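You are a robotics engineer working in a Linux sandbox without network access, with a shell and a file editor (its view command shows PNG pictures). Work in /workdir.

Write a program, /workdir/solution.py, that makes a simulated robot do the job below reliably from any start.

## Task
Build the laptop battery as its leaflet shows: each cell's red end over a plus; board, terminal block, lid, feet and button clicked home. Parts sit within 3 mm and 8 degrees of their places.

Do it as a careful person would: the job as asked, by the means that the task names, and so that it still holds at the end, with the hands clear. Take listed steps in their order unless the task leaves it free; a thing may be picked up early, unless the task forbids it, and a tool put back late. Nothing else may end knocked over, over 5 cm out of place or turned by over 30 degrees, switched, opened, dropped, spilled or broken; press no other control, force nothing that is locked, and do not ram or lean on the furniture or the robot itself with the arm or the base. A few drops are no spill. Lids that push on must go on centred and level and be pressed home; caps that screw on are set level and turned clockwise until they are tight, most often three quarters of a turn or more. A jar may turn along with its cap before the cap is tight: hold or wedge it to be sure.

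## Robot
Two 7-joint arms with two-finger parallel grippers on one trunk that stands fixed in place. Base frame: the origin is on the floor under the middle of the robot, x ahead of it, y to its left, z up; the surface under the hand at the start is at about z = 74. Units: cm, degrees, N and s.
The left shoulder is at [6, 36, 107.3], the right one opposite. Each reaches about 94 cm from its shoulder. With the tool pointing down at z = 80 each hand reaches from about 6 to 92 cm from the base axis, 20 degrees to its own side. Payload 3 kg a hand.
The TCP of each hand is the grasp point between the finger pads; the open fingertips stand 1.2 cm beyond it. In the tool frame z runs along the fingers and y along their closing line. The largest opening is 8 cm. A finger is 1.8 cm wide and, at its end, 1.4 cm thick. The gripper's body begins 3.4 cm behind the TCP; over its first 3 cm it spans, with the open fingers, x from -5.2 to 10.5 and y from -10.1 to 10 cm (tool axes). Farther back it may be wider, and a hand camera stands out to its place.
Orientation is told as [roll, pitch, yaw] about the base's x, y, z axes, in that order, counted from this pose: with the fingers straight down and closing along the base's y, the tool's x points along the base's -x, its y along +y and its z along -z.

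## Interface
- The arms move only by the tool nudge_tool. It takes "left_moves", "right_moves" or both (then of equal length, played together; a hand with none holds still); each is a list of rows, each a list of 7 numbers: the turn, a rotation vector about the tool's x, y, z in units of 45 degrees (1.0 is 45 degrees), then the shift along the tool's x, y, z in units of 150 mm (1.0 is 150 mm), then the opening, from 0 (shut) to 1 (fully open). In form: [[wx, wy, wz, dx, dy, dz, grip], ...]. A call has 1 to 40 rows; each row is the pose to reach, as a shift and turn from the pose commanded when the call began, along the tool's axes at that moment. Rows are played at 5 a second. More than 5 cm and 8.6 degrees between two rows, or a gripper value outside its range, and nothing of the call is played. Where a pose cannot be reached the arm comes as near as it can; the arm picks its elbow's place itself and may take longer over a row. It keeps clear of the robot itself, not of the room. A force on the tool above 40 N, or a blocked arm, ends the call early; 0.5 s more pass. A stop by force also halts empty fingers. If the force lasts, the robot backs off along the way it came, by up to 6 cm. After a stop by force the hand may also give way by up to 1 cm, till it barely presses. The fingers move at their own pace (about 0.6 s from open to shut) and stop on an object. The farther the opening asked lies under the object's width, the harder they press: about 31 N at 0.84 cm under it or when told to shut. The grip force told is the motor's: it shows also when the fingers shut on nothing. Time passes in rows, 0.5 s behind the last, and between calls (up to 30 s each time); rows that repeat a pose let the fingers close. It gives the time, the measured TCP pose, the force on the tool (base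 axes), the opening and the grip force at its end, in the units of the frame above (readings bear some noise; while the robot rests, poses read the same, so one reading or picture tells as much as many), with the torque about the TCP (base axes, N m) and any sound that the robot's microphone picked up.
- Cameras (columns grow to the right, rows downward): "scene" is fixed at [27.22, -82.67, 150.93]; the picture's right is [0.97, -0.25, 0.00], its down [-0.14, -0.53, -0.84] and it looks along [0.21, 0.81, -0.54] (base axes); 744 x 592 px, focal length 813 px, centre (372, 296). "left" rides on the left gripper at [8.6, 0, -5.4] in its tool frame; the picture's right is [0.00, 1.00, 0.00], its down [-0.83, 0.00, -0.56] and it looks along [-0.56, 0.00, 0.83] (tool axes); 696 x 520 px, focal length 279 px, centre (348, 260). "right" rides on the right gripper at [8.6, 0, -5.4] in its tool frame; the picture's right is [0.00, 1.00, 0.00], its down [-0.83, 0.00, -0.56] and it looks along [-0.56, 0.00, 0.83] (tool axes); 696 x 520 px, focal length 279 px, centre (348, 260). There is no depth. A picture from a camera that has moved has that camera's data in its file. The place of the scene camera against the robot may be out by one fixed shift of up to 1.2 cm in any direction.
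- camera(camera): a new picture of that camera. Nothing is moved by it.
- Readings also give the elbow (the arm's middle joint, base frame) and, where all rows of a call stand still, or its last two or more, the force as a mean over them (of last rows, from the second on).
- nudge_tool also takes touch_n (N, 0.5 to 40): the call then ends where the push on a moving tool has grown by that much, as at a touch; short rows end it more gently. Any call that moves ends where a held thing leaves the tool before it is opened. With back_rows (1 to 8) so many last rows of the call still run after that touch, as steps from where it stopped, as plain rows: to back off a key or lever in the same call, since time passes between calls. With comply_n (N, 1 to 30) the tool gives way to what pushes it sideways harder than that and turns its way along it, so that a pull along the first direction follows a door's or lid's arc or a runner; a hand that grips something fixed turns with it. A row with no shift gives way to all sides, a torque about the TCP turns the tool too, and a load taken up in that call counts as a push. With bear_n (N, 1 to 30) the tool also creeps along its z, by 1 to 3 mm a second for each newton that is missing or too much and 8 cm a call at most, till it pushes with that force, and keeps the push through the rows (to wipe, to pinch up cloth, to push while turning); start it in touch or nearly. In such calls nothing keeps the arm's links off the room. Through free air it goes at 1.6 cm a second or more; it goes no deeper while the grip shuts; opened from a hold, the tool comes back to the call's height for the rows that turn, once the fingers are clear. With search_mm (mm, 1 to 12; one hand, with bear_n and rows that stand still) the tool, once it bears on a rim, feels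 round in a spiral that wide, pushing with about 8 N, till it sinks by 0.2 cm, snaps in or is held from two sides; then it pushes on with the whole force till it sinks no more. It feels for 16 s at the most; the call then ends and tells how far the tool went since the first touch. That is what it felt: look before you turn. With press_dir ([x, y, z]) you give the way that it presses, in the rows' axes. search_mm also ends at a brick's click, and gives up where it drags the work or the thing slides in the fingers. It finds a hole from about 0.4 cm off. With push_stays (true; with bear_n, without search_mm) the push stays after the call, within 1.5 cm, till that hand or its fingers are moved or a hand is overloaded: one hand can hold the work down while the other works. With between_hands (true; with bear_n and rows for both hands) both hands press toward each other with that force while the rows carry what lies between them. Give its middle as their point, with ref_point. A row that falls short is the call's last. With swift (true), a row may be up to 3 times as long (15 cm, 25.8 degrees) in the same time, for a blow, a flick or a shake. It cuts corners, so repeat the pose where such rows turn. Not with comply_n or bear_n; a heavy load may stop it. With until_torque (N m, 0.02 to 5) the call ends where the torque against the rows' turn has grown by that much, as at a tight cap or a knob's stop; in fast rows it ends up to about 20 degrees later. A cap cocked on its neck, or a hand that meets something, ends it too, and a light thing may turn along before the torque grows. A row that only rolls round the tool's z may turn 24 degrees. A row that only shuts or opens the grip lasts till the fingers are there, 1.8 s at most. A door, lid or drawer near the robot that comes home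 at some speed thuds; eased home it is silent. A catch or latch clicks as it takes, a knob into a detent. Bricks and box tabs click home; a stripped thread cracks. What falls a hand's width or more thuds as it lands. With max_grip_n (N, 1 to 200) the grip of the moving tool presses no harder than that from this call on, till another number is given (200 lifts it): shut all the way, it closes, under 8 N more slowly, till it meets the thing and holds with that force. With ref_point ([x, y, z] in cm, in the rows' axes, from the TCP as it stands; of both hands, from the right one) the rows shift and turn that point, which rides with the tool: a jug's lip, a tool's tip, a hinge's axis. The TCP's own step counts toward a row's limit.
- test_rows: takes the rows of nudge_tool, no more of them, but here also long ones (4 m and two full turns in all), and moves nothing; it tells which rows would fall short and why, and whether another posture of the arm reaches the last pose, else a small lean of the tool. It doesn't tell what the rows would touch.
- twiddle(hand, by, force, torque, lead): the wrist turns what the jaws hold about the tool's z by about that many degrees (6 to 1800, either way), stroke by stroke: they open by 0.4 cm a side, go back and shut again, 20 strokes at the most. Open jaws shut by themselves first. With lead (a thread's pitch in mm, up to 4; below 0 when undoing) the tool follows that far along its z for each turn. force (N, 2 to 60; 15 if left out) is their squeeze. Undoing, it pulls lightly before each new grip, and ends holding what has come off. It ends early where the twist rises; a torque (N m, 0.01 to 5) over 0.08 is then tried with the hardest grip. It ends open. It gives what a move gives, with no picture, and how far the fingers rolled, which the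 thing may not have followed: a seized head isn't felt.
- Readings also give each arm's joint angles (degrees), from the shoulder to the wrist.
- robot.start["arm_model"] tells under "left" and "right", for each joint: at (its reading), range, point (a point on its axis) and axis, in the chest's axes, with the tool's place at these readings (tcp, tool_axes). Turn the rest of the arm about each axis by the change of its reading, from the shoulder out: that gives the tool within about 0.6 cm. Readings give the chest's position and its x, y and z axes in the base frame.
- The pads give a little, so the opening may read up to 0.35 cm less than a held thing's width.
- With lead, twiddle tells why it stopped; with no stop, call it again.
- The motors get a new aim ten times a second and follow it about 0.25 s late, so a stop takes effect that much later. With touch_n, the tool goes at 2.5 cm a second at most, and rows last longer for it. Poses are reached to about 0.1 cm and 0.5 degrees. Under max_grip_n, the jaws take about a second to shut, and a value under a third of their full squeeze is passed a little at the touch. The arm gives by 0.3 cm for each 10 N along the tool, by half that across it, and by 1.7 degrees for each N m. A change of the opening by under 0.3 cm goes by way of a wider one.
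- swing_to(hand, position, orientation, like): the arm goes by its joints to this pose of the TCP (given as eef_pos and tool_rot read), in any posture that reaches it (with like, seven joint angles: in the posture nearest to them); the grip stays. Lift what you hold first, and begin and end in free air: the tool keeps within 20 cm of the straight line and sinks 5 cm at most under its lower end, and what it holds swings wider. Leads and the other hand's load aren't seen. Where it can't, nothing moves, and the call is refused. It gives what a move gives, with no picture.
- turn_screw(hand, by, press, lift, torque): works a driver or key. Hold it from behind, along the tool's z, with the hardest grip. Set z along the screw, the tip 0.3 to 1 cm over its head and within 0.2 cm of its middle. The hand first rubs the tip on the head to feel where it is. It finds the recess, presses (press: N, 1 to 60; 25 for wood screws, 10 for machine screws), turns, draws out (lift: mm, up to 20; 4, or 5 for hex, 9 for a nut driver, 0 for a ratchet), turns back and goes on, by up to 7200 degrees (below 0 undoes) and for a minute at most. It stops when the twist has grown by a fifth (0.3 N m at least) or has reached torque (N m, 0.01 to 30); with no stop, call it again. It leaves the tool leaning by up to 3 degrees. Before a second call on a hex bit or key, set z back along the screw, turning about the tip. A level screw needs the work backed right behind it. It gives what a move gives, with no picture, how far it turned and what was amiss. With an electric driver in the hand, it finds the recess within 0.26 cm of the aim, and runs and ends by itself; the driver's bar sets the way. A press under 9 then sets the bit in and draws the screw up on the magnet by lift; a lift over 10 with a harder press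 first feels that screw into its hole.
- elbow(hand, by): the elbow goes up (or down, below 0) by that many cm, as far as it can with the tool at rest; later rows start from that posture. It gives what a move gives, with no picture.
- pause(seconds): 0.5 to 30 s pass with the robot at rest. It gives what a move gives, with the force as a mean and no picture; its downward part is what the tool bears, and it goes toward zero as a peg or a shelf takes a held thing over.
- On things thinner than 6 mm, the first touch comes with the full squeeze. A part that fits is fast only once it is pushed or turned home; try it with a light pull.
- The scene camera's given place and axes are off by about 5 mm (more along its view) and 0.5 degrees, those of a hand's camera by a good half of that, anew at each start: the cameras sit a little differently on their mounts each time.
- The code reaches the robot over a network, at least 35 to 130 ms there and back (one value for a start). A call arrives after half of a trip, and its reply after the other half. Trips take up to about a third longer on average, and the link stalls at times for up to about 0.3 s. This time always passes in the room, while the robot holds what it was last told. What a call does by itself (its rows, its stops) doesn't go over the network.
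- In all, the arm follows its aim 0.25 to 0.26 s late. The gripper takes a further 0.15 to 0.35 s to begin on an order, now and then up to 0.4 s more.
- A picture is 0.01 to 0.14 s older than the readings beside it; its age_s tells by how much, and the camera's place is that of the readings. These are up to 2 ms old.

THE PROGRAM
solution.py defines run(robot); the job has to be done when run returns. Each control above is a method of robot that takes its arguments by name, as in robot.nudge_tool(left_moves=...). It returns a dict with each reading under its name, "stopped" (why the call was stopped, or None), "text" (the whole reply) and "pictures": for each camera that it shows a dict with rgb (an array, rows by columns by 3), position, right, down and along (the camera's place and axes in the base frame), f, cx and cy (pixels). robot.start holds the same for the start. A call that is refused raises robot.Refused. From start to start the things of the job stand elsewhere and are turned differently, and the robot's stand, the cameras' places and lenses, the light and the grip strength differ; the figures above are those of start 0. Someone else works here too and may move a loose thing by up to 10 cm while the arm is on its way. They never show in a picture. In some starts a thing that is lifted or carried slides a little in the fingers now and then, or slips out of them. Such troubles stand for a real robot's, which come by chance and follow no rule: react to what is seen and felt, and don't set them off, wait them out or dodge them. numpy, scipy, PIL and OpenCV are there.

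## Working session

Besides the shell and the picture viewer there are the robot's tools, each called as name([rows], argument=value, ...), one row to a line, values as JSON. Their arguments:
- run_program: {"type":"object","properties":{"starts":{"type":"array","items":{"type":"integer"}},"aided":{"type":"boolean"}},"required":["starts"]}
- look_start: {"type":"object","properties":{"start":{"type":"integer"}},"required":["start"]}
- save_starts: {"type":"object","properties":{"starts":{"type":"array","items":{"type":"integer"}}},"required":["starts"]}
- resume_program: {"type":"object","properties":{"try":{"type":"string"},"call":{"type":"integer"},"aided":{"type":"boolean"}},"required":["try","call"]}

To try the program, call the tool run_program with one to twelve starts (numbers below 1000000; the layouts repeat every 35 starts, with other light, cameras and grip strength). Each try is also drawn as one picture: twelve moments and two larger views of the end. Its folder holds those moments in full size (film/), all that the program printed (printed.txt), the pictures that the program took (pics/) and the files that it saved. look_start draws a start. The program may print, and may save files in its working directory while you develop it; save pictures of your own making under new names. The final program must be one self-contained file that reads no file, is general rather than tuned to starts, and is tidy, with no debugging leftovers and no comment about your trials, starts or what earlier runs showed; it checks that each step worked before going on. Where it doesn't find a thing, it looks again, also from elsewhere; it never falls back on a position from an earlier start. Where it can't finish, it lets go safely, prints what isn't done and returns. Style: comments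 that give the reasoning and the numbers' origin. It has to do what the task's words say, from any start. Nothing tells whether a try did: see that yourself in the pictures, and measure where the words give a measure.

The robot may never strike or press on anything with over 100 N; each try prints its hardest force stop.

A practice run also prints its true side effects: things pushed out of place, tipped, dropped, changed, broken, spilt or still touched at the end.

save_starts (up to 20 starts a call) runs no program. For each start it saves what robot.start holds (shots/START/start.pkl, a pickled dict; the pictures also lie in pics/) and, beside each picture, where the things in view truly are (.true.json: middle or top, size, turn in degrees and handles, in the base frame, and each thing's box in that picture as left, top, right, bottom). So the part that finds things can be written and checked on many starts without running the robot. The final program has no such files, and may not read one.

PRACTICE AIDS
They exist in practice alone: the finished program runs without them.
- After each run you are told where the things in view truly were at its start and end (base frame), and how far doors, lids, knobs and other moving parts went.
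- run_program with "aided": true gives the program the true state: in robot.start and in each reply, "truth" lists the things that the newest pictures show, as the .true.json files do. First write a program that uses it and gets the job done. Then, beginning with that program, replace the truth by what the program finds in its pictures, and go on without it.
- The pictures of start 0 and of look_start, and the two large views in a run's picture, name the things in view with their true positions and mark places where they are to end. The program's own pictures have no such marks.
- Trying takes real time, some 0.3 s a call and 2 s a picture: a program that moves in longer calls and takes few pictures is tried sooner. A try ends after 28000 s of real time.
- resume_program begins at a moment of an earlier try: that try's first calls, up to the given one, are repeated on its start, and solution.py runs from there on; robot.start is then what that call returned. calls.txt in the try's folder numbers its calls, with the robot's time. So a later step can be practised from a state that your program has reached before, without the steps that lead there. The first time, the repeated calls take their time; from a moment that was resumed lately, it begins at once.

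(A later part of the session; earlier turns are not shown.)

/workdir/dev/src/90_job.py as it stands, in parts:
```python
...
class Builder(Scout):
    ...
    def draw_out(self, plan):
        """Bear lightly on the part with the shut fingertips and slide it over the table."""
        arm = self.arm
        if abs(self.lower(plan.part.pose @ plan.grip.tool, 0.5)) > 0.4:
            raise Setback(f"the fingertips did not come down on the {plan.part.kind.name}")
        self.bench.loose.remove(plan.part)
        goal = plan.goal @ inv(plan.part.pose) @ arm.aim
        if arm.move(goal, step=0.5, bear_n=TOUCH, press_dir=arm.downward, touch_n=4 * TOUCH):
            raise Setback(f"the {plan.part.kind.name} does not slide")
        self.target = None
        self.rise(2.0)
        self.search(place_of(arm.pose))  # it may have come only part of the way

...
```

```bash
cd /workdir && grep -E "^(PLAN|EXAMINED|PRINT|MARK)|truth (release|terminal)" runs/032_start1/log.txt | sed -n '/foot back/,$p' | cut -c1-170 | head -70
```

```text
PRINT foot back True 113 178
PLAN button False 7.23 [ 51.5   20.6   75.96   0.02 -25.     0.    42.99] 1.0
     truth release button [52.2 21.2 74.6] uvz [-5.67 -6.49  0.6 ] yaw 43.0 tilt 0 tool [ 1.15 -0.09  4.61] held 
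     truth release button [49.   2.9 75. ] uvz [12.63 -9.72  1.  ] yaw -137.0 tilt 90 tool [-2.82  0.09  9.14] held 
MARK button [ 0.74  0.67 -0.  ] 11.51
MARK button [-0.74 -0.67  0.  ] 2.68
EXAMINED button [49.09  3.02 75.04] 0.0 [49.    2.95 74.99] [ 0.74  0.67 -0.  ] 0.66
PLAN button False 2.86 [  49.26    3.19   76.47    0.01  -25.02    0.   -137.61] 1.0
     truth release button [49.   2.9 75. ] uvz [12.63 -9.72  1.  ] yaw -137.0 tilt 90 tool [ 1.47 -0.02  3.93] held 
MARK button [-0.  0.  1.]
MARK button [ 0. -0. -1.] 1.39 0.51 0.4 0.88
EXAMINED button [49.09  3.   74.77] 0.0 [48.91  2.83 74.63] [-0.  0.  1.] 0.77
PRINT button over True 178 222
PLAN button False 3.36 [ 48.54   2.5   75.73  -0.01 -31.     0.    41.95] 1.0
     truth release button [49.1  2.7 75. ] uvz [12.83 -9.62  1.  ] yaw 72.0 tilt 90 tool [-2.95  0.05  9.09] held 
MARK button [ 0.31  0.95 -0.  ] 13.38
MARK button [-0.31 -0.95  0.  ] 1.27
EXAMINED button [49.13  2.96 75.05] 0.0 [49.07  2.74 74.99] [ 0.31  0.95 -0.  ] 0.66
PLAN button False 2.86 [  49.18    3.08   76.47    0.01  -25.02    0.   -108.12] 1.0
     truth release button [49.1  2.7 75. ] uvz [12.83 -9.62  1.  ] yaw 72.0 tilt 90 tool [1.42 0.01 4.04] held 
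     truth release button [49.   2.7 74.6] uvz [12.83 -9.72  0.6 ] yaw 72.0 tilt 0 tool [-2.95 -0.01  9.19] held 
MARK button [-0. -0.  1.] 9.02 2.29 9.33 3.14
MARK button [ 0.  0. -1.]
EXAMINED button [49.12  2.95 74.77] 0.0 [49.03  2.75 74.62] [-0. -0.  1.] 0.77
PRINT button back True 222 265
PLAN terminal block False 2.08 [ 70.17  -4.72  76.48  -0.04 -25.02   0.     2.79] 1.0
     truth terminal block [70.3 -4.7 75.2] uvz [20.26 11.57  1.2 ] yaw 93.0 tilt 0 tool [1.61 0.01 3.66] held 
     truth terminal block [60.9 -6.2 75.8] uvz [21.75  2.17  1.8 ] yaw -26.0 tilt 90 tool [-3.11  0.1   9.4 ] held 
MARK terminal block [ 0.44  0.9  -0.  ] 12.43
MARK terminal block [-0.44 -0.9   0.  ] 0.88
EXAMINED terminal block [61.04 -6.04 75.9 ] 0.0 [60.91 -6.12 75.81] [ 0.44  0.9  -0.  ] 0.63
PLAN terminal block False 1.58 [  60.98   -5.99   77.67    0.    -19.06    0.   -116.02] 1.0
     truth terminal block [60.9 -6.2 75.8] uvz [21.75  2.17  1.8 ] yaw -26.0 tilt 90 tool [ 1.37 -0.06  4.26] held 
MARK terminal block [ 0. -0.  1.]
MARK terminal block [-0.  0. -1.] 0.8 0.54 0.51 1.02
EXAMINED terminal block [61.16 -6.05 75.48] 0.0 [60.93 -6.33 75.19] [ 0. -0.  1.] 0.74
PRINT terminal block over True 265 310
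PLAN terminal block False 2.08 [ 60.85  -6.49  76.44   0.02 -25.     0.    63.85] 1.0
     truth terminal block [61.  -6.2 75.8] uvz [21.75  2.27  1.8 ] yaw 154.0 tilt 90 tool [-2.98 -0.04  9.52] held 
MARK terminal block [0.45 0.89 0.  ] 5.04
MARK terminal block [-0.45 -0.89 -0.  ] 0.84
EXAMINED terminal block [61.13 -5.98 75.89] 0.0 [60.98 -6.24 75.81] [0.45 0.89 0.  ] 0.6
PLAN terminal block False 1.58 [  61.04   -6.11   77.68   -0.01  -18.95    0.   -116.51] 1.0
     truth terminal block [61.  -6.2 75.8] uvz [21.75  2.27  1.8 ] yaw 154.0 tilt 90 tool [ 1.36 -0.03  4.24] held 
     truth terminal block [60.9 -6.3 75.2] uvz [21.85  2.17  1.2 ] yaw 154.0 tilt 0 tool [-3.15 -0.13  9.67] held 
MARK terminal block [ 0. -0.  1.] 32.99 28.34 39.53 45.51
MARK terminal block [-0.  0. -1.]
EXAMINED terminal block [61.11 -6.   75.53] 0.0 [60.91 -6.33 75.18] [ 0. -0.  1.] 0.71
PRINT terminal block back True 310 355
PLAN lid False 6 [73.19 20.52 76.51 -0.   -0.    0.    0.  ] 0.0
PRINT Looking again, as the lid is no longer where it was.
EXAMINED lid [72.3  15.53 74.66] 0.84 [72.29 15.54 74.66] [-0. -0.  1.] 0.83
PRINT drawn True
PRINT Not built in: contact plate, contact plate, contact plate, contact plate, cell, cell, cell, cell, cell, cell, board, terminal block, lid, foot, foot, button.
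```

```bash
cd /workdir && sed -i 's/press_dir=arm.downward, touch_n=4 \* TOUCH)/press_dir=arm.downward, touch_n=PRESS)/' dev/src/90_job.py && ./mk && grep -n "touch_n=PRESS" solution.py; cat dev/check.py
```

```text
2169:        if arm.move(goal, step=0.5, bear_n=TOUCH, press_dir=arm.downward, touch_n=PRESS):
"""check.py RUN: per try, the worst true misses of the hidden parts at the last look before the lid (aided), own measures, and clicks"""
exec(open('dev/load.py').read())
import re
for run in sorted(glob.glob('runs/%s_*'%sys.argv[1]),key=start_of):
    if not os.path.exists(run+'/cal.npz'): continue
    tray=np.load(run+'/cal.npz')['tray']; log=open(run+'/log.txt').read(); last={}
    for m in map(json.loads,open(run+'/views.jsonl')):
        for t in m['truth'] or []:
            k=KINDS.get(t['name'].split()[-1]); c=carry(inv(tray),t['centre'])
            for s in SEATS[:12]:
                if s.kind is k and norm(c-s.place)<1.2: last[s]=(norm(c-s.place),max(0 if k is CELL else min(t['tilt'],180-t['tilt']),abs(wrap(t['yaw']+90)) if k is CELL else abs(abs(t['yaw'])-90)))
    heard=' '.join(re.findall(r"'heard': '([^']*)'",log))
    own=[np.array(m.split(),float) for m in re.findall(r'THERE (?:cell|contact plate|board) True \d \S+ \[(.*?)\]',log)][-11:]
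    print(run[5:],'seen %d'%len(last),'worst',np.max(list(last.values()) or [[0,0]],0),'own %.2f'%max([norm(o[:2]) for o in own] or [9]),'snap',heard.count('snap'),'pop',heard.count('pop'),'thud',heard.count('thud'),'searches',log.count('SEARCHED'),'boardtries',log.count('LOWERED board'),'setbacks',log.count('Looking again'),re.findall(r'REAL.*',log))
```

run_program(starts=[201,205,211,161], aided=true)

```text
start 201: the program ran to its end; ended at 818 s after 476 calls; force stops 0; side effects: none; picture: runs/033_start201/film.png
truly, at the start (base frame, cm): battery cell middle [43.3, 38.8, 75.2], turned 26.0 degrees; battery cell middle [50.6, 50.0, 74.9], turned 145.0 degrees; battery cell middle [56.7, 43.6, 75.2], turned -88.0 degrees; battery cell middle [38.1, 19.9, 74.9], turned 108.0 degrees; battery cell middle [74.1, 36.5, 74.9], turned 64.0 degrees; battery cell middle [66.8, 42.9, 75.3], turned 82.0 degrees; contact plate middle [40.3, 29.9, 74.9], turned -86.0 degrees; contact plate middle [45.4, 2.8, 74.9], turned -62.0 degrees; contact plate middle [47.6, 32.0, 74.9], turned -86.0 degrees; contact plate middle [56.9, -4.6, 74.9], turned -16.0 degrees; protection board middle [46.2, 10.5, 75.4], turned -90.0 degrees; terminal block middle [64.3, -7.9, 75.2], turned 63.0 degrees; battery lid middle [73.2, 14.1, 74.9], turned -92.0 degrees; battery foot middle [52.1, 25.5, 74.5], turned 30.0 degrees; battery foot middle [73.1, -8.8, 74.5], turned 19.0 degrees; release button middle [51.3, -2.2, 74.6], turned -3.0 degrees
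truly, at the end (base frame, cm): terminal block middle [58.7, 3.1, 76.3], turned 90.0 degrees; battery lid middle [58.7, 15.5, 76.9], turned -90.0 degrees; battery foot middle [58.8, 26.3, 77.8], turned 30.0 degrees; battery foot middle [58.7, 7.1, 77.8], turned 34.0 degrees; release button middle [58.8, 21.7, 77.9], turned -90.0 degrees; cell rest middle [56.9, 38.8, 74.3], turned -92.0 degrees; slotted stand middle [46.2, 18.5, 74.6], turned -90.0 degrees; battery shell middle [58.7, 15.5, 75.4], turned -90.0 degrees
Looking again, as the hand did not rise (stopped in row 5 (left hand): the held thing left the tool; the commanded pose is now the measured one).
The battery is built.

start 205: the program ran to its end; ended at 800 s after 445 calls; force stops 0; side effects: none; picture: runs/033_start205/film.png
truly, at the start (base frame, cm): battery cell middle [31.3, 34.5, 74.9], turned -1.0 degrees; battery cell middle [46.9, 46.2, 74.9], turned 0.0 degrees; battery cell middle [36.3, 41.7, 75.3], turned -93.0 degrees; battery cell middle [57.3, 44.4, 75.3], turned -52.0 degrees; battery cell middle [32.2, 44.1, 74.9], turned 90.0 degrees; battery cell middle [61.9, 33.0, 74.9], turned -166.0 degrees; contact plate middle [44.9, 32.6, 74.9], turned -111.0 degrees; contact plate middle [42.9, 13.2, 74.9], turned 17.0 degrees; contact plate middle [65.7, 6.4, 74.9], turned 4.0 degrees; contact plate middle [38.3, -2.0, 74.9], turned 45.0 degrees; protection board middle [36.2, 10.5, 75.4], turned -90.0 degrees; terminal block middle [30.4, 2.6, 75.2], turned 50.0 degrees; battery lid middle [60.3, 12.9, 74.9], turned -89.0 degrees; battery foot middle [32.9, -12.7, 74.5], turned 78.0 degrees; battery foot middle [43.5, -9.4, 74.5], turned -154.0 degrees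; release button middle [63.1, -6.6, 74.6], turned 154.0 degrees
truly, at the end (base frame, cm): terminal block middle [48.7, 3.1, 76.3], turned 90.0 degrees; battery lid middle [48.7, 15.5, 76.9], turned -90.0 degrees; battery foot middle [48.8, 7.1, 77.8], turned 93.0 degrees; battery foot middle [48.7, 26.3, 77.8], turned -169.0 degrees; release button middle [48.7, 21.7, 77.9], turned 90.0 degrees; cell rest middle [48.2, 40.0, 74.3], turned -90.0 degrees; battery shell middle [48.7, 15.5, 75.4], turned -90.0 degrees; slotted stand middle [36.2, 18.5, 74.6], turned -90.0 degrees; parts stand middle [46.2, -76.0, 74.7], turned -90.0 degrees; battery leaflet middle [77.7, 12.7, 87.3], turned -89.0 degrees
The battery is built.

start 211: the program ran to its end; ended at 891 s after 533 calls; force stops 0; side effects: none; picture: runs/033_start211/film.png
truly, at the start (base frame, cm): battery cell middle [84.0, 36.1, 74.9], turned 92.0 degrees; battery cell middle [42.7, 49.2, 74.9], turned -167.0 degrees; battery cell middle [65.1, 28.6, 74.9], turned 106.0 degrees; battery cell middle [72.1, 44.6, 74.9], turned -83.0 degrees; battery cell middle [62.3, 49.7, 74.9], turned 93.0 degrees; battery cell middle [55.3, 49.5, 74.9], turned -15.0 degrees; contact plate middle [54.0, -7.2, 74.9], turned -16.0 degrees; contact plate middle [41.4, 2.4, 74.9], turned -96.0 degrees; contact plate middle [42.4, 33.3, 74.9], turned -143.0 degrees; contact plate middle [61.6, 36.9, 75.5], turned 105.0 degrees; protection board middle [46.2, 10.5, 75.4], turned -90.0 degrees; terminal block middle [70.3, -4.7, 75.2], turned 93.0 degrees; battery lid middle [73.2, 20.5, 74.9], turned 96.0 degrees; battery foot middle [47.2, 32.3, 74.5], turned 133.0 degrees; battery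 foot middle [62.7, -10.5, 74.5], turned 139.0 degrees; release button middle [52.2, 21.2, 74.6], turned 43.0 degrees
truly, at the end (base frame, cm): terminal block middle [58.7, 3.1, 76.3], turned 90.0 degrees; battery lid middle [58.7, 15.5, 76.9], turned -90.0 degrees; battery foot middle [58.6, 7.1, 77.8], turned 117.0 degrees; battery foot middle [58.7, 26.3, 77.8], turned 124.0 degrees; release button middle [58.7, 21.7, 77.9], turned 90.0 degrees; slotted stand middle [46.2, 18.5, 74.6], turned -90.0 degrees; cell rest middle [58.2, 40.0, 74.3], turned -90.0 degrees; battery shell middle [58.7, 15.5, 75.4], turned -90.0 degrees
Looking again, as the hand did not arrive (stopped in row 1 (left hand): the held thing left the tool; the commanded pose is now the measured one).
The battery is built.

start 161: the program ran to its end; ended at 958 s after 556 calls; force stops 0; side effects: none; picture: runs/033_start161/film.png
truly, at the start (base frame, cm): battery cell middle [68.2, 33.0, 74.9], turned -15.0 degrees; battery cell middle [54.1, 18.9, 74.9], turned -105.0 degrees; battery cell middle [71.2, 40.0, 75.3], turned -90.0 degrees; battery cell middle [79.0, 36.5, 75.3], turned -95.0 degrees; battery cell middle [57.4, 46.9, 74.9], turned 41.0 degrees; battery cell middle [88.9, 42.1, 74.9], turned -92.0 degrees; contact plate middle [66.4, 24.9, 74.5], turned 155.0 degrees; contact plate middle [67.8, -3.7, 74.9], turned -31.0 degrees; contact plate middle [62.9, 4.9, 74.9], turned -74.0 degrees; contact plate middle [53.9, 36.3, 74.9], turned 25.0 degrees; protection board middle [61.2, 10.5, 75.4], turned -90.0 degrees; terminal block middle [58.6, -5.7, 75.2], turned 48.0 degrees; battery lid middle [87.4, 12.9, 74.9], turned 93.0 degrees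; battery foot middle [60.7, -0.2, 74.5], turned 36.0 degrees; battery foot middle [56.7, 4.7, 74.5], turned 74.0 degrees; release button middle [72.7, -8.7, 74.6], turned 70.0 degrees
truly, at the end (base frame, cm): terminal block middle [73.7, 3.1, 76.3], turned 90.0 degrees; battery lid middle [73.7, 15.5, 76.9], turned -90.0 degrees; battery foot middle [73.7, 26.3, 77.8], turned 21.0 degrees; battery foot middle [73.8, 7.1, 77.8], turned 59.0 degrees; release button middle [73.7, 21.7, 77.9], turned 90.0 degrees
Looking again, as the hand did not arrive (stopped in row 18 (left hand): the held thing left the tool; the commanded pose is now the measured one).
Looking again, as the hand did not arrive (stopped in row 1 (left hand): the held thing left the tool; the commanded pose is now the measured one).
The battery is built.
```

```bash
cd /workdir && export OMP_NUM_THREADS=1 && python dev/check.py 033; python dev/inside.py 033
```

```text
033_start161 seen 12 worst [0.2 1. ] own 0.14 snap 6 pop 0 thud 0 searches 2 boardtries 1 setbacks 2 ['REAL 1055 cpu 37']
033_start201 seen 12 worst [0.19 1.  ] own 0.23 snap 6 pop 0 thud 0 searches 2 boardtries 1 setbacks 1 ['REAL 904 cpu 24']
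033_start205 seen 12 worst [0.16 0.  ] own 0.12 snap 6 pop 0 thud 0 searches 2 boardtries 1 setbacks 0 ['REAL 870 cpu 21']
033_start211 seen 12 worst [0.13 1.  ] own 0.13 snap 6 pop 0 thud 0 searches 3 boardtries 1 setbacks 1 ['REAL 998 cpu 25']
033_start161 worst 0.15 cm (cell) 6.0 deg least score 0.60 red ends right 6
033_start201 worst 0.24 cm (cell) 5.9 deg least score 0.57 red ends right 6
033_start205 worst 0.17 cm (cell) 6.7 deg least score 0.51 red ends right 6
033_start211 worst 0.17 cm (cell) 6.4 deg least score 0.63 red ends right 6
```

```bash
cd /workdir && ./mk dev/inject.py
```

```text
(no output)
```

run_program(starts=[37,39,41,44,46,49,52,55,58,61,64,68], aided=true)

```text
start 37: the program ran to its end; ended at 1039 s after 594 calls; force stops 0; side effects: none; picture: runs/034_start37/film.png
truly, at the start (base frame, cm): battery cell middle [63.1, 43.9, 75.3], turned 175.0 degrees; battery cell middle [39.9, 5.3, 74.9], turned -105.0 degrees; battery cell middle [78.9, 46.1, 74.9], turned -68.0 degrees; battery cell middle [65.5, 20.5, 74.9], turned -90.0 degrees; battery cell middle [72.5, 38.1, 74.9], turned 84.0 degrees; battery cell middle [54.5, 48.1, 74.9], turned 154.0 degrees; contact plate middle [38.8, 34.3, 74.9], turned -62.0 degrees; contact plate middle [39.6, -3.2, 74.9], turned 84.0 degrees; contact plate middle [46.9, 4.3, 74.9], turned -131.0 degrees; contact plate middle [47.4, -2.5, 74.9], turned -66.0 degrees; protection board middle [47.1, 14.0, 75.4], turned -87.0 degrees; terminal block middle [55.8, -14.9, 75.2], turned -82.0 degrees; battery lid middle [70.0, 14.5, 74.9], turned -89.0 degrees; battery foot middle [38.8, 18.5, 74.5], turned 152.0 degrees; battery foot middle [66.0, -10.7, 74.5],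 turned 82.0 degrees; release button middle [73.7, -5.8, 74.6], turned -60.0 degrees
truly, at the end (base frame, cm): terminal block middle [58.7, 3.1, 76.3], turned -90.0 degrees; battery lid middle [58.7, 15.5, 76.9], turned -90.0 degrees; battery foot middle [58.7, 26.3, 77.8], turned 153.0 degrees; battery foot middle [58.7, 7.1, 77.8], turned 80.0 degrees; release button middle [58.7, 21.7, 77.9], turned -90.0 degrees; cell rest middle [58.2, 40.0, 74.3], turned -90.0 degrees; slotted stand middle [46.7, 22.0, 74.6], turned -87.0 degrees; battery shell middle [58.7, 15.5, 75.4], turned -90.0 degrees
Looking again, as the hand did not rise (stopped in row 5 (left hand): the held thing left the tool; the commanded pose is now the measured one).
Looking again, as the hand did not arrive (the held thing left the tool).
Looking again, as the hand did not arrive (the held thing left the tool).
The battery is built.

start 39: the program ran to its end; ended at 1269 s after 730 calls; force stops 2, the hardest at 40 N; side effects: none; picture: runs/034_start39/film.png
truly, at the start (base frame, cm): battery cell middle [38.6, 50.0, 74.9], turned 85.0 degrees; battery cell middle [28.9, 22.5, 74.9], turned -103.0 degrees; battery cell middle [28.6, 39.0, 74.9], turned 93.0 degrees; battery cell middle [69.5, 42.8, 74.9], turned 131.0 degrees; battery cell middle [51.6, 33.1, 74.9], turned 11.0 degrees; battery cell middle [61.8, 23.1, 74.9], turned 36.0 degrees; contact plate middle [40.8, -3.8, 74.9], turned -166.0 degrees; contact plate middle [31.7, 7.6, 74.9], turned -5.0 degrees; contact plate middle [38.8, 32.1, 74.9], turned -140.0 degrees; contact plate middle [28.7, 0.1, 74.9], turned 179.0 degrees; protection board middle [38.0, 8.3, 75.4], turned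 -91.0 degrees; terminal block middle [60.5, 30.4, 75.2], turned -111.0 degrees; battery lid middle [60.1, 2.7, 74.9], turned 95.0 degrees; battery foot middle [55.2, 24.0, 74.5], turned -106.0 degrees; battery foot middle [47.8, -13.9, 74.5], turned 173.0 degrees; release button middle [53.5, -4.3, 74.6], turned -102.0 degrees
truly, at the end (base frame, cm): battery cell middle [47.0, 10.5, 76.0], turned -90.0 degrees; battery cell middle [47.1, 17.7, 76.0], turned -90.0 degrees; battery cell middle [50.5, 10.5, 76.0], turned -90.0 degrees; battery cell middle [50.5, 25.0, 76.0], turned -90.0 degrees; battery cell middle [47.1, 24.9, 76.0], turned -90.0 degrees; battery cell middle [50.5, 17.7, 76.0], turned -90.0 degrees; contact plate middle [48.8, 21.3, 76.0], turned -90.0 degrees; contact plate middle [48.7, 14.1, 76.0], turned -90.0 degrees; protection board middle [32.4, 11.6, 74.2], turned -102.0 degrees; battery lid middle [60.1, 2.7, 74.9], turned 95.0 degrees; battery foot middle [47.8, -13.9, 74.5], turned 173.0 degrees; release button middle [53.5, -4.3, 74.6], turned -102.0 degrees; battery shell middle [48.7, 15.5, 75.4], turned -90.0 degrees; slotted stand middle [38.4, 17.2, 74.6], turned -93.0 degrees; battery leaflet middle [78.8, 13.9, 87.3], turned -87.0 degrees; parts stand middle [46.2, -76.0, 74.7], turned -90.0 degrees
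Looking again, as the hand did not arrive (the held thing left the tool).
Looking again, as there is no free way.
Looking again, as the cell is no longer where it was.
Looking again, as the hand did not arrive (the held thing left the tool).
Looking again, as the board is no longer where it was.
Looking again, as the board is no longer where it was.
Looking again, as the board does not slide.
Looking again, as the board does not slide.
Not built in: board, terminal block, lid, foot, foot, button.

start 41: the program ran to its end; ended at 1777 s after 1107 calls; force stops 0; side effects: none; picture: runs/034_start41/film.png
truly, at the start (base frame, cm): battery cell middle [45.0, 29.5, 74.9], turned 112.0 degrees; battery cell middle [48.5, 43.8, 74.9], turned -133.0 degrees; battery cell middle [63.5, 50.4, 74.9], turned -179.0 degrees; battery cell middle [86.0, 39.0, 74.9], turned -98.0 degrees; battery cell middle [73.3, 49.8, 74.9], turned -16.0 degrees; battery cell middle [79.4, 33.7, 74.9], turned -107.0 degrees; contact plate middle [53.3, 5.1, 74.9], turned 88.0 degrees; contact plate middle [58.5, 34.2, 74.9], turned 100.0 degrees; contact plate middle [65.9, -7.1, 74.9], turned -66.0 degrees; contact plate middle [47.7, -6.6, 74.9], turned -42.0 degrees; protection board middle [53.6, 13.6, 75.4], turned -92.0 degrees; terminal block middle [55.0, -2.8, 75.2], turned -110.0 degrees; battery lid middle [74.1, 14.1, 74.9], turned -90.0 degrees; battery foot middle [47.5, -0.7, 74.5], turned 73.0 degrees; battery foot middle [75.9, -6.1, 74.5], turned 22.0 degrees; release button middle [71.5, -8.3, 74.6], turned -25.0 degrees
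truly, at the end (base frame, cm): battery cell middle [65.4, 24.8, 76.0], turned -90.0 degrees; battery cell middle [62.0, 24.9, 76.0], turned -90.0 degrees; battery cell middle [62.0, 17.7, 76.0], turned -90.0 degrees; battery cell middle [62.1, 10.5, 76.0], turned -90.0 degrees; battery cell middle [65.4, 17.7, 76.0], turned -90.0 degrees; battery cell middle [65.4, 10.5, 76.0], turned -90.0 degrees; contact plate middle [63.7, 21.3, 76.0], turned 90.0 degrees; contact plate middle [63.8, 28.5, 76.0], turned 90.0 degrees; contact plate middle [63.7, 14.1, 76.0], turned -91.0 degrees; contact plate middle [63.6, 7.0, 76.0], turned -90.0 degrees; protection board middle [60.5, 5.9, 75.8], turned 0.0 degrees; terminal block middle [55.0, -2.8, 75.2], turned -110.0 degrees; battery lid middle [74.0, 14.1, 74.9], turned -90.0 degrees; battery foot middle [47.5, -0.7, 74.5], turned 73.0 degrees; battery foot middle [75.9, -6.1, 74.5], turned 22.0 degrees; release button middle [71.5, -8.3, 74.6], turned -25.0 degrees
Looking again, as the hand did not arrive (the held thing left the tool).
Looking again, as the hand did not arrive (the held thing left the tool).
Looking again, as the hand did not arrive (the held thing left the tool).
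Looking again, as the hand did not arrive (the held thing left the tool).
Looking again, as there is no free way.
Looking again, as there is no free way.
Looking again, as there is no free way.
Looking again, as the hand did not arrive (the held thing left the tool).
Looking again, as the board is no longer where it was.
Looking again, as the board is no longer where it was.
Looking again, as the board is no longer where it was.
Looking again, as the board is no longer where it was.
Looking again, as the board is no longer where it was.
Looking again, as the board is no longer where it was.
Looking again, as the board is no longer where it was.
Looking again, as the board is no longer where it was.
Not built in: board, terminal block, lid, foot, foot, button.

start 44: the program ran to its end; ended at 1214 s after 703 calls; force stops 7, the hardest at 40 N; side effects: none; picture: runs/034_start44/film.png
truly, at the start (base frame, cm): battery cell middle [42.4, 25.9, 74.9], turned 66.0 degrees; battery cell middle [73.3, 34.6, 74.9], turned 161.0 degrees; battery cell middle [48.6, 42.5, 74.9], turned 154.0 degrees; battery cell middle [49.1, 54.0, 74.9], turned -13.0 degrees; battery cell middle [85.8, 45.0, 74.9], turned 148.0 degrees; battery cell middle [65.5, 44.8, 75.3], turned -160.0 degrees; contact plate middle [56.0, 8.6, 74.9], turned -31.0 degrees; contact plate middle [48.2, 35.4, 74.9], turned 148.0 degrees; contact plate middle [69.7, 47.9, 75.3], turned 89.0 degrees; contact plate middle [60.0, -4.6, 74.9], turned -125.0 degrees; protection board middle [51.2, 15.5, 75.4], turned -90.0 degrees; terminal block middle [55.1, 0.8, 75.2], turned -137.0 degrees; battery lid middle [77.9, 14.6, 74.9], turned -86.0 degrees; battery foot middle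 [71.1, 28.2, 74.5], turned -54.0 degrees; battery foot middle [65.3, -5.9, 74.5], turned 23.0 degrees; release button middle [46.0, 8.3, 74.6], turned -44.0 degrees
truly, at the end (base frame, cm): battery cell middle [65.5, 29.9, 76.0], turned -90.0 degrees; battery cell middle [62.1, 29.9, 76.0], turned -90.0 degrees; battery cell middle [65.5, 22.7, 76.0], turned -90.0 degrees; battery cell middle [62.1, 15.5, 76.0], turned -90.0 degrees; battery cell middle [65.4, 15.4, 76.0], turned -90.0 degrees; battery cell middle [62.1, 22.6, 76.0], turned -90.0 degrees; contact plate middle [63.8, 26.3, 76.0], turned 90.0 degrees; contact plate middle [63.8, 11.9, 76.0], turned 90.0 degrees; contact plate middle [63.8, 19.1, 76.0], turned 90.0 degrees; contact plate middle [63.8, 33.5, 76.0], turned -90.0 degrees; protection board middle [49.6, 11.3, 74.2], turned -89.0 degrees; terminal block middle [55.1, 0.8, 75.2], turned -137.0 degrees; battery lid middle [77.9, 14.6, 74.9], turned -86.0 degrees; battery foot middle [71.1, 28.2, 74.5], turned -54.0 degrees; battery foot middle [65.3, -5.9, 74.5], turned 23.0 degrees; release button middle [46.0, 8.3, 74.6], turned -44.0 degrees
Looking again, as the hand did not arrive (the held thing left the tool).
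Looking again, as the hand did not arrive (stopped in row 23 (left hand): the held thing left the tool; the commanded pose is now the measured one).
Looking again, as the hand did not arrive (the held thing left the tool).
Looking again, as the hand did not arrive (the held thing left the tool).
Looking again, as the board does not slide.
Looking again, as the board does not slide.
Looking again, as the board does not slide.
Looking again, as the board does not slide.
Looking again, as the board does not slide.
Looking again, as the board does not slide.
Looking again, as the board does not slide.
Not built in: board, terminal block, lid, foot, foot, button.

start 46: the program ran to its end; ended at 753 s after 474 calls; force stops 0; side effects: none; picture: runs/034_start46/film.png
truly, at the start (base frame, cm): battery cell middle [56.3, 51.7, 74.9], turned 155.0 degrees; battery cell middle [55.9, 38.6, 74.9], turned 141.0 degrees; battery cell middle [77.7, 54.8, 74.9], turned 83.0 degrees; battery cell middle [82.2, 37.0, 74.9], turned -170.0 degrees; battery cell middle [88.8, 55.4, 74.9], turned -42.0 degrees; battery cell middle [66.2, 55.2, 74.9], turned -64.0 degrees; contact plate middle [67.9, 37.9, 74.9], turned -75.0 degrees; contact plate middle [55.7, 5.3, 74.9], turned -7.0 degrees; contact plate middle [63.5, 1.8, 74.9], turned 14.0 degrees; contact plate middle [71.8, -1.8, 74.9], turned -69.0 degrees; protection board middle [63.0, 15.6, 75.4], turned -88.0 degrees; terminal block middle [54.2, -1.3, 75.2], turned -4.0 degrees; battery lid middle [84.7, 18.9, 74.9], turned -85.0 degrees; battery foot middle [78.3, -1.5, 74.5], turned -96.0 degrees; battery foot middle [76.8, -5.6, 74.5], turned -169.0 degrees; release button middle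 [66.6, -2.8, 74.6], turned -95.0 degrees
truly, at the end (base frame, cm): battery cell middle [75.3, 15.5, 76.0], turned -90.0 degrees; battery cell middle [72.0, 29.9, 76.0], turned -90.0 degrees; battery cell middle [75.4, 22.7, 76.0], turned -90.0 degrees; battery cell middle [75.3, 29.9, 76.0], turned -90.0 degrees; battery cell middle [93.2, 54.9, 74.9], turned -54.0 degrees; battery cell middle [72.0, 22.7, 76.0], turned -90.0 degrees; contact plate middle [73.8, 33.5, 76.0], turned -90.0 degrees; contact plate middle [73.7, 19.1, 76.0], turned 90.0 degrees; contact plate middle [73.8, 26.4, 76.0], turned 90.0 degrees; contact plate middle [73.6, 11.9, 76.0], turned -90.0 degrees; protection board middle [63.0, 15.6, 75.4], turned -88.0 degrees; terminal block middle [54.2, -1.3, 75.2], turned -4.0 degrees; battery lid middle [84.7, 18.9, 74.9], turned -85.0 degrees; battery foot middle [78.3, -1.5, 74.5], turned -96.0 degrees; battery foot middle [76.8, -5.6, 74.5], turned -169.0 degrees; release button middle [66.6, -2.8, 74.6], turned -95.0 degrees
Looking again, as the hand did not arrive (the held thing left the tool).
Looking again, as the hand did not arrive (the held thing left the tool).
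Looking again, as there is no way to grip a cell.
Looking again, as there is no way to grip a cell.
Looking again, as there is no way to grip a cell.
Looking again, as there is no way to grip a cell.
Looking again, as there is no way to grip a cell.
Looking again, as there is no way to grip a cell.
Looking again, as there is no way to grip a cell.
Looking again, as there is no way to grip a cell.
Looking again, as there is no way to grip a cell.
Not built in: cell, board, terminal block, lid, foot, foot, button.

start 49: the program ran to its end; ended at 1203 s after 694 calls; force stops 1, the hardest at 40 N; side effects: none; picture: runs/034_start49/film.png
truly, at the start (base frame, cm): battery cell middle [57.8, 37.7, 74.9], turned 166.0 degrees; battery cell middle [74.1, 50.1, 75.2], turned -105.0 degrees; battery cell middle [43.8, 43.3, 74.9], turned 46.0 degrees; battery cell middle [65.2, 39.2, 75.5], turned -112.0 degrees; battery cell middle [51.7, 50.3, 75.2], turned 127.0 degrees; battery cell middle [57.9, 53.8, 74.9], turned -108.0 degrees; contact plate middle [80.6, 43.1, 74.9], turned 85.0 degrees; contact plate middle [63.6, 0.3, 74.9], turned -43.0 degrees; contact plate middle [72.4, 5.2, 74.9], turned 18.0 degrees; contact plate middle [56.2, 2.0, 74.9], turned 17.0 degrees; protection board middle [51.5, 16.2, 75.4], turned -96.0 degrees; terminal block middle [43.3, 15.8, 75.2], turned 110.0 degrees; battery lid middle [76.9, 24.6, 74.9], turned 99.0 degrees; battery foot middle [44.2, 1.5, 74.5], turned 151.0 degrees; battery foot middle [43.9, 7.0, 74.5], turned -52.0 degrees; release button middle [43.1, 23.2, 74.6], turned -173.0 degrees
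truly, at the end (base frame, cm): battery cell middle [62.1, 15.5, 76.0], turned -90.0 degrees; battery cell middle [62.0, 29.9, 76.0], turned -90.0 degrees; battery cell middle [65.3, 22.8, 76.0], turned -89.0 degrees; battery cell middle [65.3, 29.9, 76.0], turned -90.0 degrees; battery cell middle [61.9, 22.7, 76.0], turned -90.0 degrees; battery cell middle [65.5, 15.5, 76.0], turned -90.0 degrees; contact plate middle [63.7, 33.5, 76.0], turned 90.0 degrees; contact plate middle [63.7, 19.1, 76.0], turned -89.0 degrees; contact plate middle [63.8, 11.9, 76.0], turned -90.0 degrees; contact plate middle [63.7, 26.3, 76.0], turned 91.0 degrees; protection board middle [52.8, 10.7, 74.2], turned -166.0 degrees; terminal block middle [43.3, 15.8, 75.2], turned 110.0 degrees; battery lid middle [76.9, 24.6, 74.9], turned 99.0 degrees; battery foot middle [44.2, 1.5, 74.5], turned 151.0 degrees; battery foot middle [43.9, 7.0, 74.5], turned -52.0 degrees; release button middle [43.1, 23.2, 74.6], turned -173.0 degrees
Looking again, as the hand did not arrive (the held thing left the tool).
Looking again, as the cell is not seen in its place.
Looking again, as the cell is no longer where it was.
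Looking again, as the hand did not arrive (the held thing left the tool).
Looking again, as the fingertips did not come down on the board.
Looking again, as the fingertips did not come down on the board.
Looking again, as the fingertips did not come down on the board.
Looking again, as the fingertips did not come down on the board.
Looking again, as the board does not slide.
Not built in: board, terminal block, lid, foot, foot, button.

start 52: the program ran to its end; ended at 1172 s after 667 calls; force stops 6, the hardest at 40 N; side effects: none; picture: runs/034_start52/film.png
truly, at the start (base frame, cm): battery cell middle [51.0, 71.8, 74.9], turned -169.0 degrees; battery cell middle [41.3, 53.8, 75.1], turned 132.0 degrees; battery cell middle [35.1, 60.5, 75.2], turned 6.0 degrees; battery cell middle [61.5, 70.0, 74.9], turned -53.0 degrees; battery cell middle [37.6, 67.9, 74.9], turned 11.0 degrees; battery cell middle [61.7, 57.8, 75.2], turned 35.0 degrees; contact plate middle [51.9, 54.8, 74.6], turned 90.0 degrees; contact plate middle [35.4, 17.5, 74.9], turned 160.0 degrees; contact plate middle [46.1, 13.0, 74.9], turned -57.0 degrees; contact plate middle [39.5, 12.5, 74.9], turned -151.0 degrees; protection board middle [39.0, 28.7, 75.4], turned -90.0 degrees; terminal block middle [30.1, 30.6, 75.2], turned 77.0 degrees; battery lid middle [59.5, 33.5, 74.9], turned 79.0 degrees; battery foot middle [44.0, 17.2, 74.5], turned 157.0 degrees; battery foot middle [53.3, 17.0, 74.5], turned -115.0 degrees; release button middle [31.9, 24.9, 74.6], turned 110.0 degrees
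truly, at the end (base frame, cm): battery cell middle [47.2, 30.6, 76.0], turned -90.0 degrees; battery cell middle [50.5, 30.6, 76.0], turned -90.0 degrees; battery cell middle [50.5, 37.7, 76.0], turned -90.0 degrees; contact plate middle [48.8, 26.9, 76.0], turned 90.0 degrees; contact plate middle [48.8, 34.1, 76.0], turned -90.0 degrees; protection board middle [35.3, 22.9, 74.2], turned -70.0 degrees; battery lid middle [59.5, 33.5, 74.9], turned 79.0 degrees; battery foot middle [44.0, 17.2, 74.5], turned 157.0 degrees; battery foot middle [53.3, 17.0, 74.5], turned -115.0 degrees; release button middle [31.9, 24.9, 74.6], turned 110.0 degrees; slotted stand middle [39.0, 36.7, 74.6], turned -91.0 degrees; battery shell middle [48.8, 35.5, 75.4], turned -90.0 degrees; cell rest middle [48.2, 60.0, 74.3], turned -90.0 degrees; battery leaflet middle [78.9, 31.7, 87.3], turned -94.0 degrees; charger middle [47.5, -77.0, 75.0], turned -85.0 degrees
Looking again, as the hand did not arrive (the held thing left the tool).
Looking again, as the hand did not arrive (the held thing left the tool).
Looking again, as the hand did not arrive (the held thing left the tool).
Looking again, as the board does not slide.
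Looking again, as the board does not slide.
Looking again, as the board does not slide.
Looking again, as the board does not slide.
Looking again, as the board does not slide.
Looking again, as the board does not slide.
Looking again, as the board does not slide.
Not built in: board, terminal block, lid, foot, foot, button.

start 55: the program ran to its end; ended at 1368 s after 794 calls; force stops 5, the hardest at 40 N; side effects: none; picture: runs/034_start55/film.png
truly, at the start (base frame, cm): battery cell middle [38.4, 26.4, 74.9], turned 94.0 degrees; battery cell middle [58.3, 49.8, 74.9], turned -116.0 degrees; battery cell middle [61.5, 39.3, 75.3], turned -93.0 degrees; battery cell middle [42.2, 48.3, 74.9], turned 76.0 degrees; battery cell middle [42.0, 38.9, 74.9], turned 26.0 degrees; battery cell middle [71.4, 37.1, 75.3], turned -18.0 degrees; contact plate middle [48.5, 27.8, 75.2], turned 30.0 degrees; contact plate middle [42.3, 30.6, 74.9], turned -8.0 degrees; contact plate middle [59.9, -5.4, 74.9], turned -70.0 degrees; contact plate middle [77.5, 26.8, 74.9], turned 173.0 degrees; protection board middle [46.4, 7.9, 75.4], turned -91.0 degrees; terminal block middle [39.0, 0.3, 75.2], turned 5.0 degrees; battery lid middle [69.2, 12.9, 74.9], turned -94.0 degrees; battery foot middle [54.4, -4.9, 74.5], turned -9.0 degrees; battery foot middle [37.8, 13.0, 74.5], turned 33.0 degrees; release button middle [50.9, -10.3, 74.6], turned -162.0 degrees
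truly, at the end (base frame, cm): battery cell middle [57.0, 24.9, 76.0], turned -90.0 degrees; battery cell middle [60.5, 10.5, 76.0], turned -90.0 degrees; battery cell middle [57.1, 17.8, 76.0], turned -90.0 degrees; battery cell middle [57.1, 10.5, 76.0], turned -90.0 degrees; battery cell middle [60.5, 24.8, 76.0], turned -91.0 degrees; battery cell middle [60.5, 17.7, 76.0], turned -90.0 degrees; contact plate middle [58.7, 6.9, 76.0], turned -90.0 degrees; contact plate middle [58.8, 28.6, 76.0], turned 90.0 degrees; contact plate middle [58.7, 14.1, 76.0], turned -90.0 degrees; contact plate middle [58.8, 21.3, 76.0], turned 89.0 degrees; protection board middle [45.2, 3.6, 74.2], turned -78.0 degrees; terminal block middle [39.0, 0.3, 75.2], turned 5.0 degrees; battery lid middle [68.9, 7.2, 74.9], turned -94.0 degrees; battery foot middle [54.4, -4.9, 74.5], turned -9.0 degrees; battery foot middle [37.8, 13.0, 74.5], turned 33.0 degrees; release button middle [50.9, -10.3, 74.6], turned -162.0 degrees
Looking again, as the hand did not arrive (the held thing left the tool).
Looking again, as the hand did not arrive (the held thing left the tool).
Looking again, as the hand did not arrive (the held thing left the tool).
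Looking again, as the board does not slide.
Looking again, as the board does not slide.
Looking again, as the board does not slide.
Looking again, as the board does not slide.
Looking again, as the board does not slide.
Not built in: board, terminal block, lid, foot, foot, button.

start 58: the program ran to its end; ended at 1328 s after 775 calls; force stops 0; side effects: none; picture: runs/034_start58/film.png
truly, at the start (base frame, cm): battery cell middle [49.9, 40.4, 74.9], turned -129.0 degrees; battery cell middle [85.2, 48.9, 74.9], turned 150.0 degrees; battery cell middle [77.9, 31.5, 74.9], turned -13.0 degrees; battery cell middle [79.5, 26.6, 74.9], turned 16.0 degrees; battery cell middle [76.1, 44.9, 75.3], turned 75.0 degrees; battery cell middle [84.4, 39.9, 74.9], turned 63.0 degrees; contact plate middle [49.2, 33.3, 74.9], turned -49.0 degrees; contact plate middle [63.5, 40.1, 75.3], turned 98.0 degrees; contact plate middle [66.4, 49.7, 74.9], turned -75.0 degrees; contact plate middle [74.6, -4.6, 74.9], turned -177.0 degrees; protection board middle [58.9, 9.7, 75.4], turned -83.0 degrees; terminal block middle [51.0, -7.3, 75.2], turned -145.0 degrees; battery lid middle [82.5, 8.6, 74.9], turned 90.0 degrees; battery foot middle [58.3, -2.9, 74.5], turned -161.0 degrees; battery foot middle [50.9, 2.0, 74.5], turned 159.0 degrees; release button middle [62.5, -5.9, 74.6], turned -24.0 degrees
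truly, at the end (base frame, cm): terminal block middle [68.7, 3.0, 76.3], turned -90.0 degrees; battery lid middle [68.7, 15.4, 76.9], turned -90.0 degrees; battery foot middle [68.7, 7.0, 77.8], turned 90.0 degrees; battery foot middle [68.7, 26.2, 77.8], turned 160.0 degrees; release button middle [68.7, 21.6, 77.9], turned -90.0 degrees; cell rest middle [67.8, 40.4, 74.3], turned -89.0 degrees; slotted stand middle [58.0, 17.6, 74.6], turned -83.0 degrees; battery shell middle [68.7, 15.4, 75.4], turned -90.0 degrees
Looking again, as the hand did not arrive (the held thing left the tool).
Looking again, as the hand did not arrive (the held thing left the tool).
Looking again, as the hand did not arrive (the held thing left the tool).
Looking again, as the cell is no longer where it was.
Looking again, as the hand did not arrive (the held thing left the tool).
Looking again, as the hand did not arrive (the held thing left the tool).
Looking again, as the hand did not arrive (the held thing left the tool).
The battery is built.

start 61: the program ran to its end; ended at 1268 s after 725 calls; force stops 3, the hardest at 40 N; side effects: none; picture: runs/034_start61/film.png
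truly, at the start (base frame, cm): battery cell middle [43.3, 38.8, 75.2], turned 26.0 degrees; battery cell middle [50.6, 50.0, 74.9], turned 145.0 degrees; battery cell middle [56.6, 43.6, 75.2], turned -88.0 degrees; battery cell middle [38.1, 19.9, 74.9], turned 108.0 degrees; battery cell middle [74.1, 36.5, 74.9], turned 64.0 degrees; battery cell middle [66.8, 42.9, 75.3], turned 82.0 degrees; contact plate middle [40.3, 29.9, 74.9], turned -86.0 degrees; contact plate middle [45.4, 2.8, 74.9], turned -62.0 degrees; contact plate middle [47.6, 32.0, 74.9], turned -86.0 degrees; contact plate middle [56.9, -4.6, 74.9], turned -16.0 degrees; protection board middle [46.2, 10.5, 75.4], turned -90.0 degrees; terminal block middle [64.3, -7.9, 75.2], turned 63.0 degrees; battery lid middle [73.2, 14.1, 74.9], turned -92.0 degrees; battery foot middle [52.1, 25.5, 74.5], turned 30.0 degrees; battery foot middle [73.1, -8.8, 74.5], turned 19.0 degrees; release button middle [51.3, -2.1, 74.6], turned -3.0 degrees
truly, at the end (base frame, cm): battery cell middle [60.5, 17.6, 76.0], turned -90.0 degrees; battery cell middle [57.1, 10.5, 76.0], turned -90.0 degrees; battery cell middle [60.5, 24.9, 76.0], turned -90.0 degrees; battery cell middle [57.1, 24.9, 76.0], turned -90.0 degrees; battery cell middle [60.5, 10.5, 76.0], turned -90.0 degrees; battery cell middle [57.1, 17.8, 76.0], turned -90.0 degrees; contact plate middle [58.8, 21.3, 76.0], turned -90.0 degrees; contact plate middle [58.8, 6.9, 76.0], turned -90.0 degrees; contact plate middle [58.8, 28.6, 76.0], turned -90.0 degrees; contact plate middle [58.8, 14.1, 76.0], turned -90.0 degrees; protection board middle [41.2, 16.2, 74.4], turned 179.0 degrees; terminal block middle [64.3, -7.9, 75.2], turned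 63.0 degrees; battery lid middle [73.2, 14.1, 74.9], turned -92.0 degrees; battery foot middle [52.1, 25.5, 74.5], turned 30.0 degrees; battery foot middle [73.1, -8.8, 74.5], turned 19.0 degrees; release button middle [51.3, -2.1, 74.6], turned -3.0 degrees
Looking again, as the hand did not arrive (the held thing left the tool).
Looking again, as the hand did not arrive (the held thing left the tool).
Looking again, as the hand did not arrive (the held thing left the tool).
Looking again, as the hand did not arrive (the held thing left the tool).
Looking again, as the board does not slide.
Looking again, as the board does not slide.
Looking again, as the board does not slide.
Not built in: board, terminal block, lid, foot, foot, button.

start 64: the program ran to its end; ended at 1057 s after 638 calls; force stops 0; side effects: none; picture: runs/034_start64/film.png
truly, at the start (base frame, cm): battery cell middle [44.9, 45.3, 74.9], turned 49.0 degrees; battery cell middle [44.5, 55.0, 74.9], turned -2.0 degrees; battery cell middle [71.5, 53.1, 75.4], turned 63.0 degrees; battery cell middle [61.4, 46.8, 75.3], turned -98.0 degrees; battery cell middle [49.6, 35.6, 74.9], turned -9.0 degrees; battery cell middle [82.8, 51.9, 74.9], turned -48.0 degrees; contact plate middle [51.5, 55.0, 75.2], turned -173.0 degrees; contact plate middle [74.6, 40.3, 74.9], turned 27.0 degrees; contact plate middle [46.3, 7.5, 74.9], turned 118.0 degrees; contact plate middle [44.0, 14.5, 74.9], turned -168.0 degrees; protection board middle [51.7, 13.7, 75.4], turned -93.0 degrees; terminal block middle [57.3, -0.2, 75.2], turned 107.0 degrees; battery lid middle [77.1, 21.3, 74.9], turned 85.0 degrees; battery foot middle [52.7, -0.2, 74.5], turned -140.0 degrees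; battery foot middle [56.0, 6.1, 74.5], turned 26.0 degrees; release button middle [66.7, 7.4, 74.6], turned 64.0 degrees
truly, at the end (base frame, cm): terminal block middle [63.8, 13.1, 76.3], turned 90.0 degrees; battery lid middle [63.8, 25.5, 76.9], turned -90.0 degrees; battery foot middle [63.8, 36.3, 77.8], turned -140.0 degrees; battery foot middle [63.7, 17.1, 77.8], turned 40.0 degrees; release button middle [63.8, 31.7, 77.9], turned 90.0 degrees; cell rest middle [63.3, 49.6, 74.3], turned -87.0 degrees; slotted stand middle [52.1, 21.7, 74.6], turned -93.0 degrees; battery shell middle [63.8, 25.5, 75.4], turned -90.0 degrees
Looking again, as the hand did not arrive (the held thing left the tool).
Looking again, as the hand did not arrive (the held thing left the tool).
Looking again, as the cell is no longer where it was.
Looking again, as the hand did not arrive (the held thing left the tool).
Looking again, as the hand did not arrive (the held thing left the tool).
Looking again, as the hand did not arrive (the held thing left the tool).
Looking again, as the hand did not arrive (the held thing left the tool).
Looking again, as the hand did not arrive (the held thing left the tool).
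The battery is built.

start 68: the program ran to its end; ended at 953 s after 576 calls; force stops 0; side effects: none; picture: runs/034_start68/film.png
truly, at the start (base frame, cm): battery cell middle [53.8, 38.0, 74.9], turned -6.0 degrees; battery cell middle [83.6, 48.1, 74.9], turned -176.0 degrees; battery cell middle [48.1, 55.1, 74.9], turned 52.0 degrees; battery cell middle [65.6, 54.4, 74.9], turned -137.0 degrees; battery cell middle [46.6, 46.1, 74.9], turned -126.0 degrees; battery cell middle [73.3, 37.5, 74.9], turned 13.0 degrees; contact plate middle [47.5, 7.5, 74.9], turned -74.0 degrees; contact plate middle [54.3, 6.5, 74.9], turned -170.0 degrees; contact plate middle [52.9, -2.0, 74.9], turned 94.0 degrees; contact plate middle [56.8, -8.9, 74.9], turned -160.0 degrees; protection board middle [49.5, 15.7, 75.4], turned -95.0 degrees; terminal block middle [64.9, 0.4, 75.2], turned -49.0 degrees; battery lid middle [75.6, 20.4, 74.9], turned -89.0 degrees; battery foot middle [76.6, 3.7, 74.5], turned 115.0 degrees; battery foot middle [57.9, 3.8, 74.5], turned 53.0 degrees; release button middle [57.2, 20.2, 74.6], turned -106.0 degrees
truly, at the end (base frame, cm): terminal block middle [63.7, 8.1, 76.3], turned -90.0 degrees; battery lid middle [63.7, 20.5, 76.9], turned -90.0 degrees; battery foot middle [63.8, 12.1, 77.8], turned 100.0 degrees; battery foot middle [63.7, 31.3, 77.8], turned 53.0 degrees; release button middle [63.7, 26.7, 77.9], turned -90.0 degrees; cell rest middle [63.2, 45.0, 74.3], turned -90.0 degrees; slotted stand middle [50.2, 23.7, 74.6], turned -95.0 degrees; battery shell middle [63.7, 20.5, 75.4], turned -90.0 degrees
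Looking again, as the hand did not rise (stopped in row 5 (left hand): the held thing left the tool; the commanded pose is now the measured one).
Looking again, as the hand did not arrive (the held thing left the tool).
Looking again, as the hand did not arrive (the held thing left the tool).
Looking again, as the hand did not arrive (the held thing left the tool).
Looking again, as the hand did not arrive (the held thing left the tool).
Looking again, as the hand did not arrive (the held thing left the tool).
The battery is built.
```

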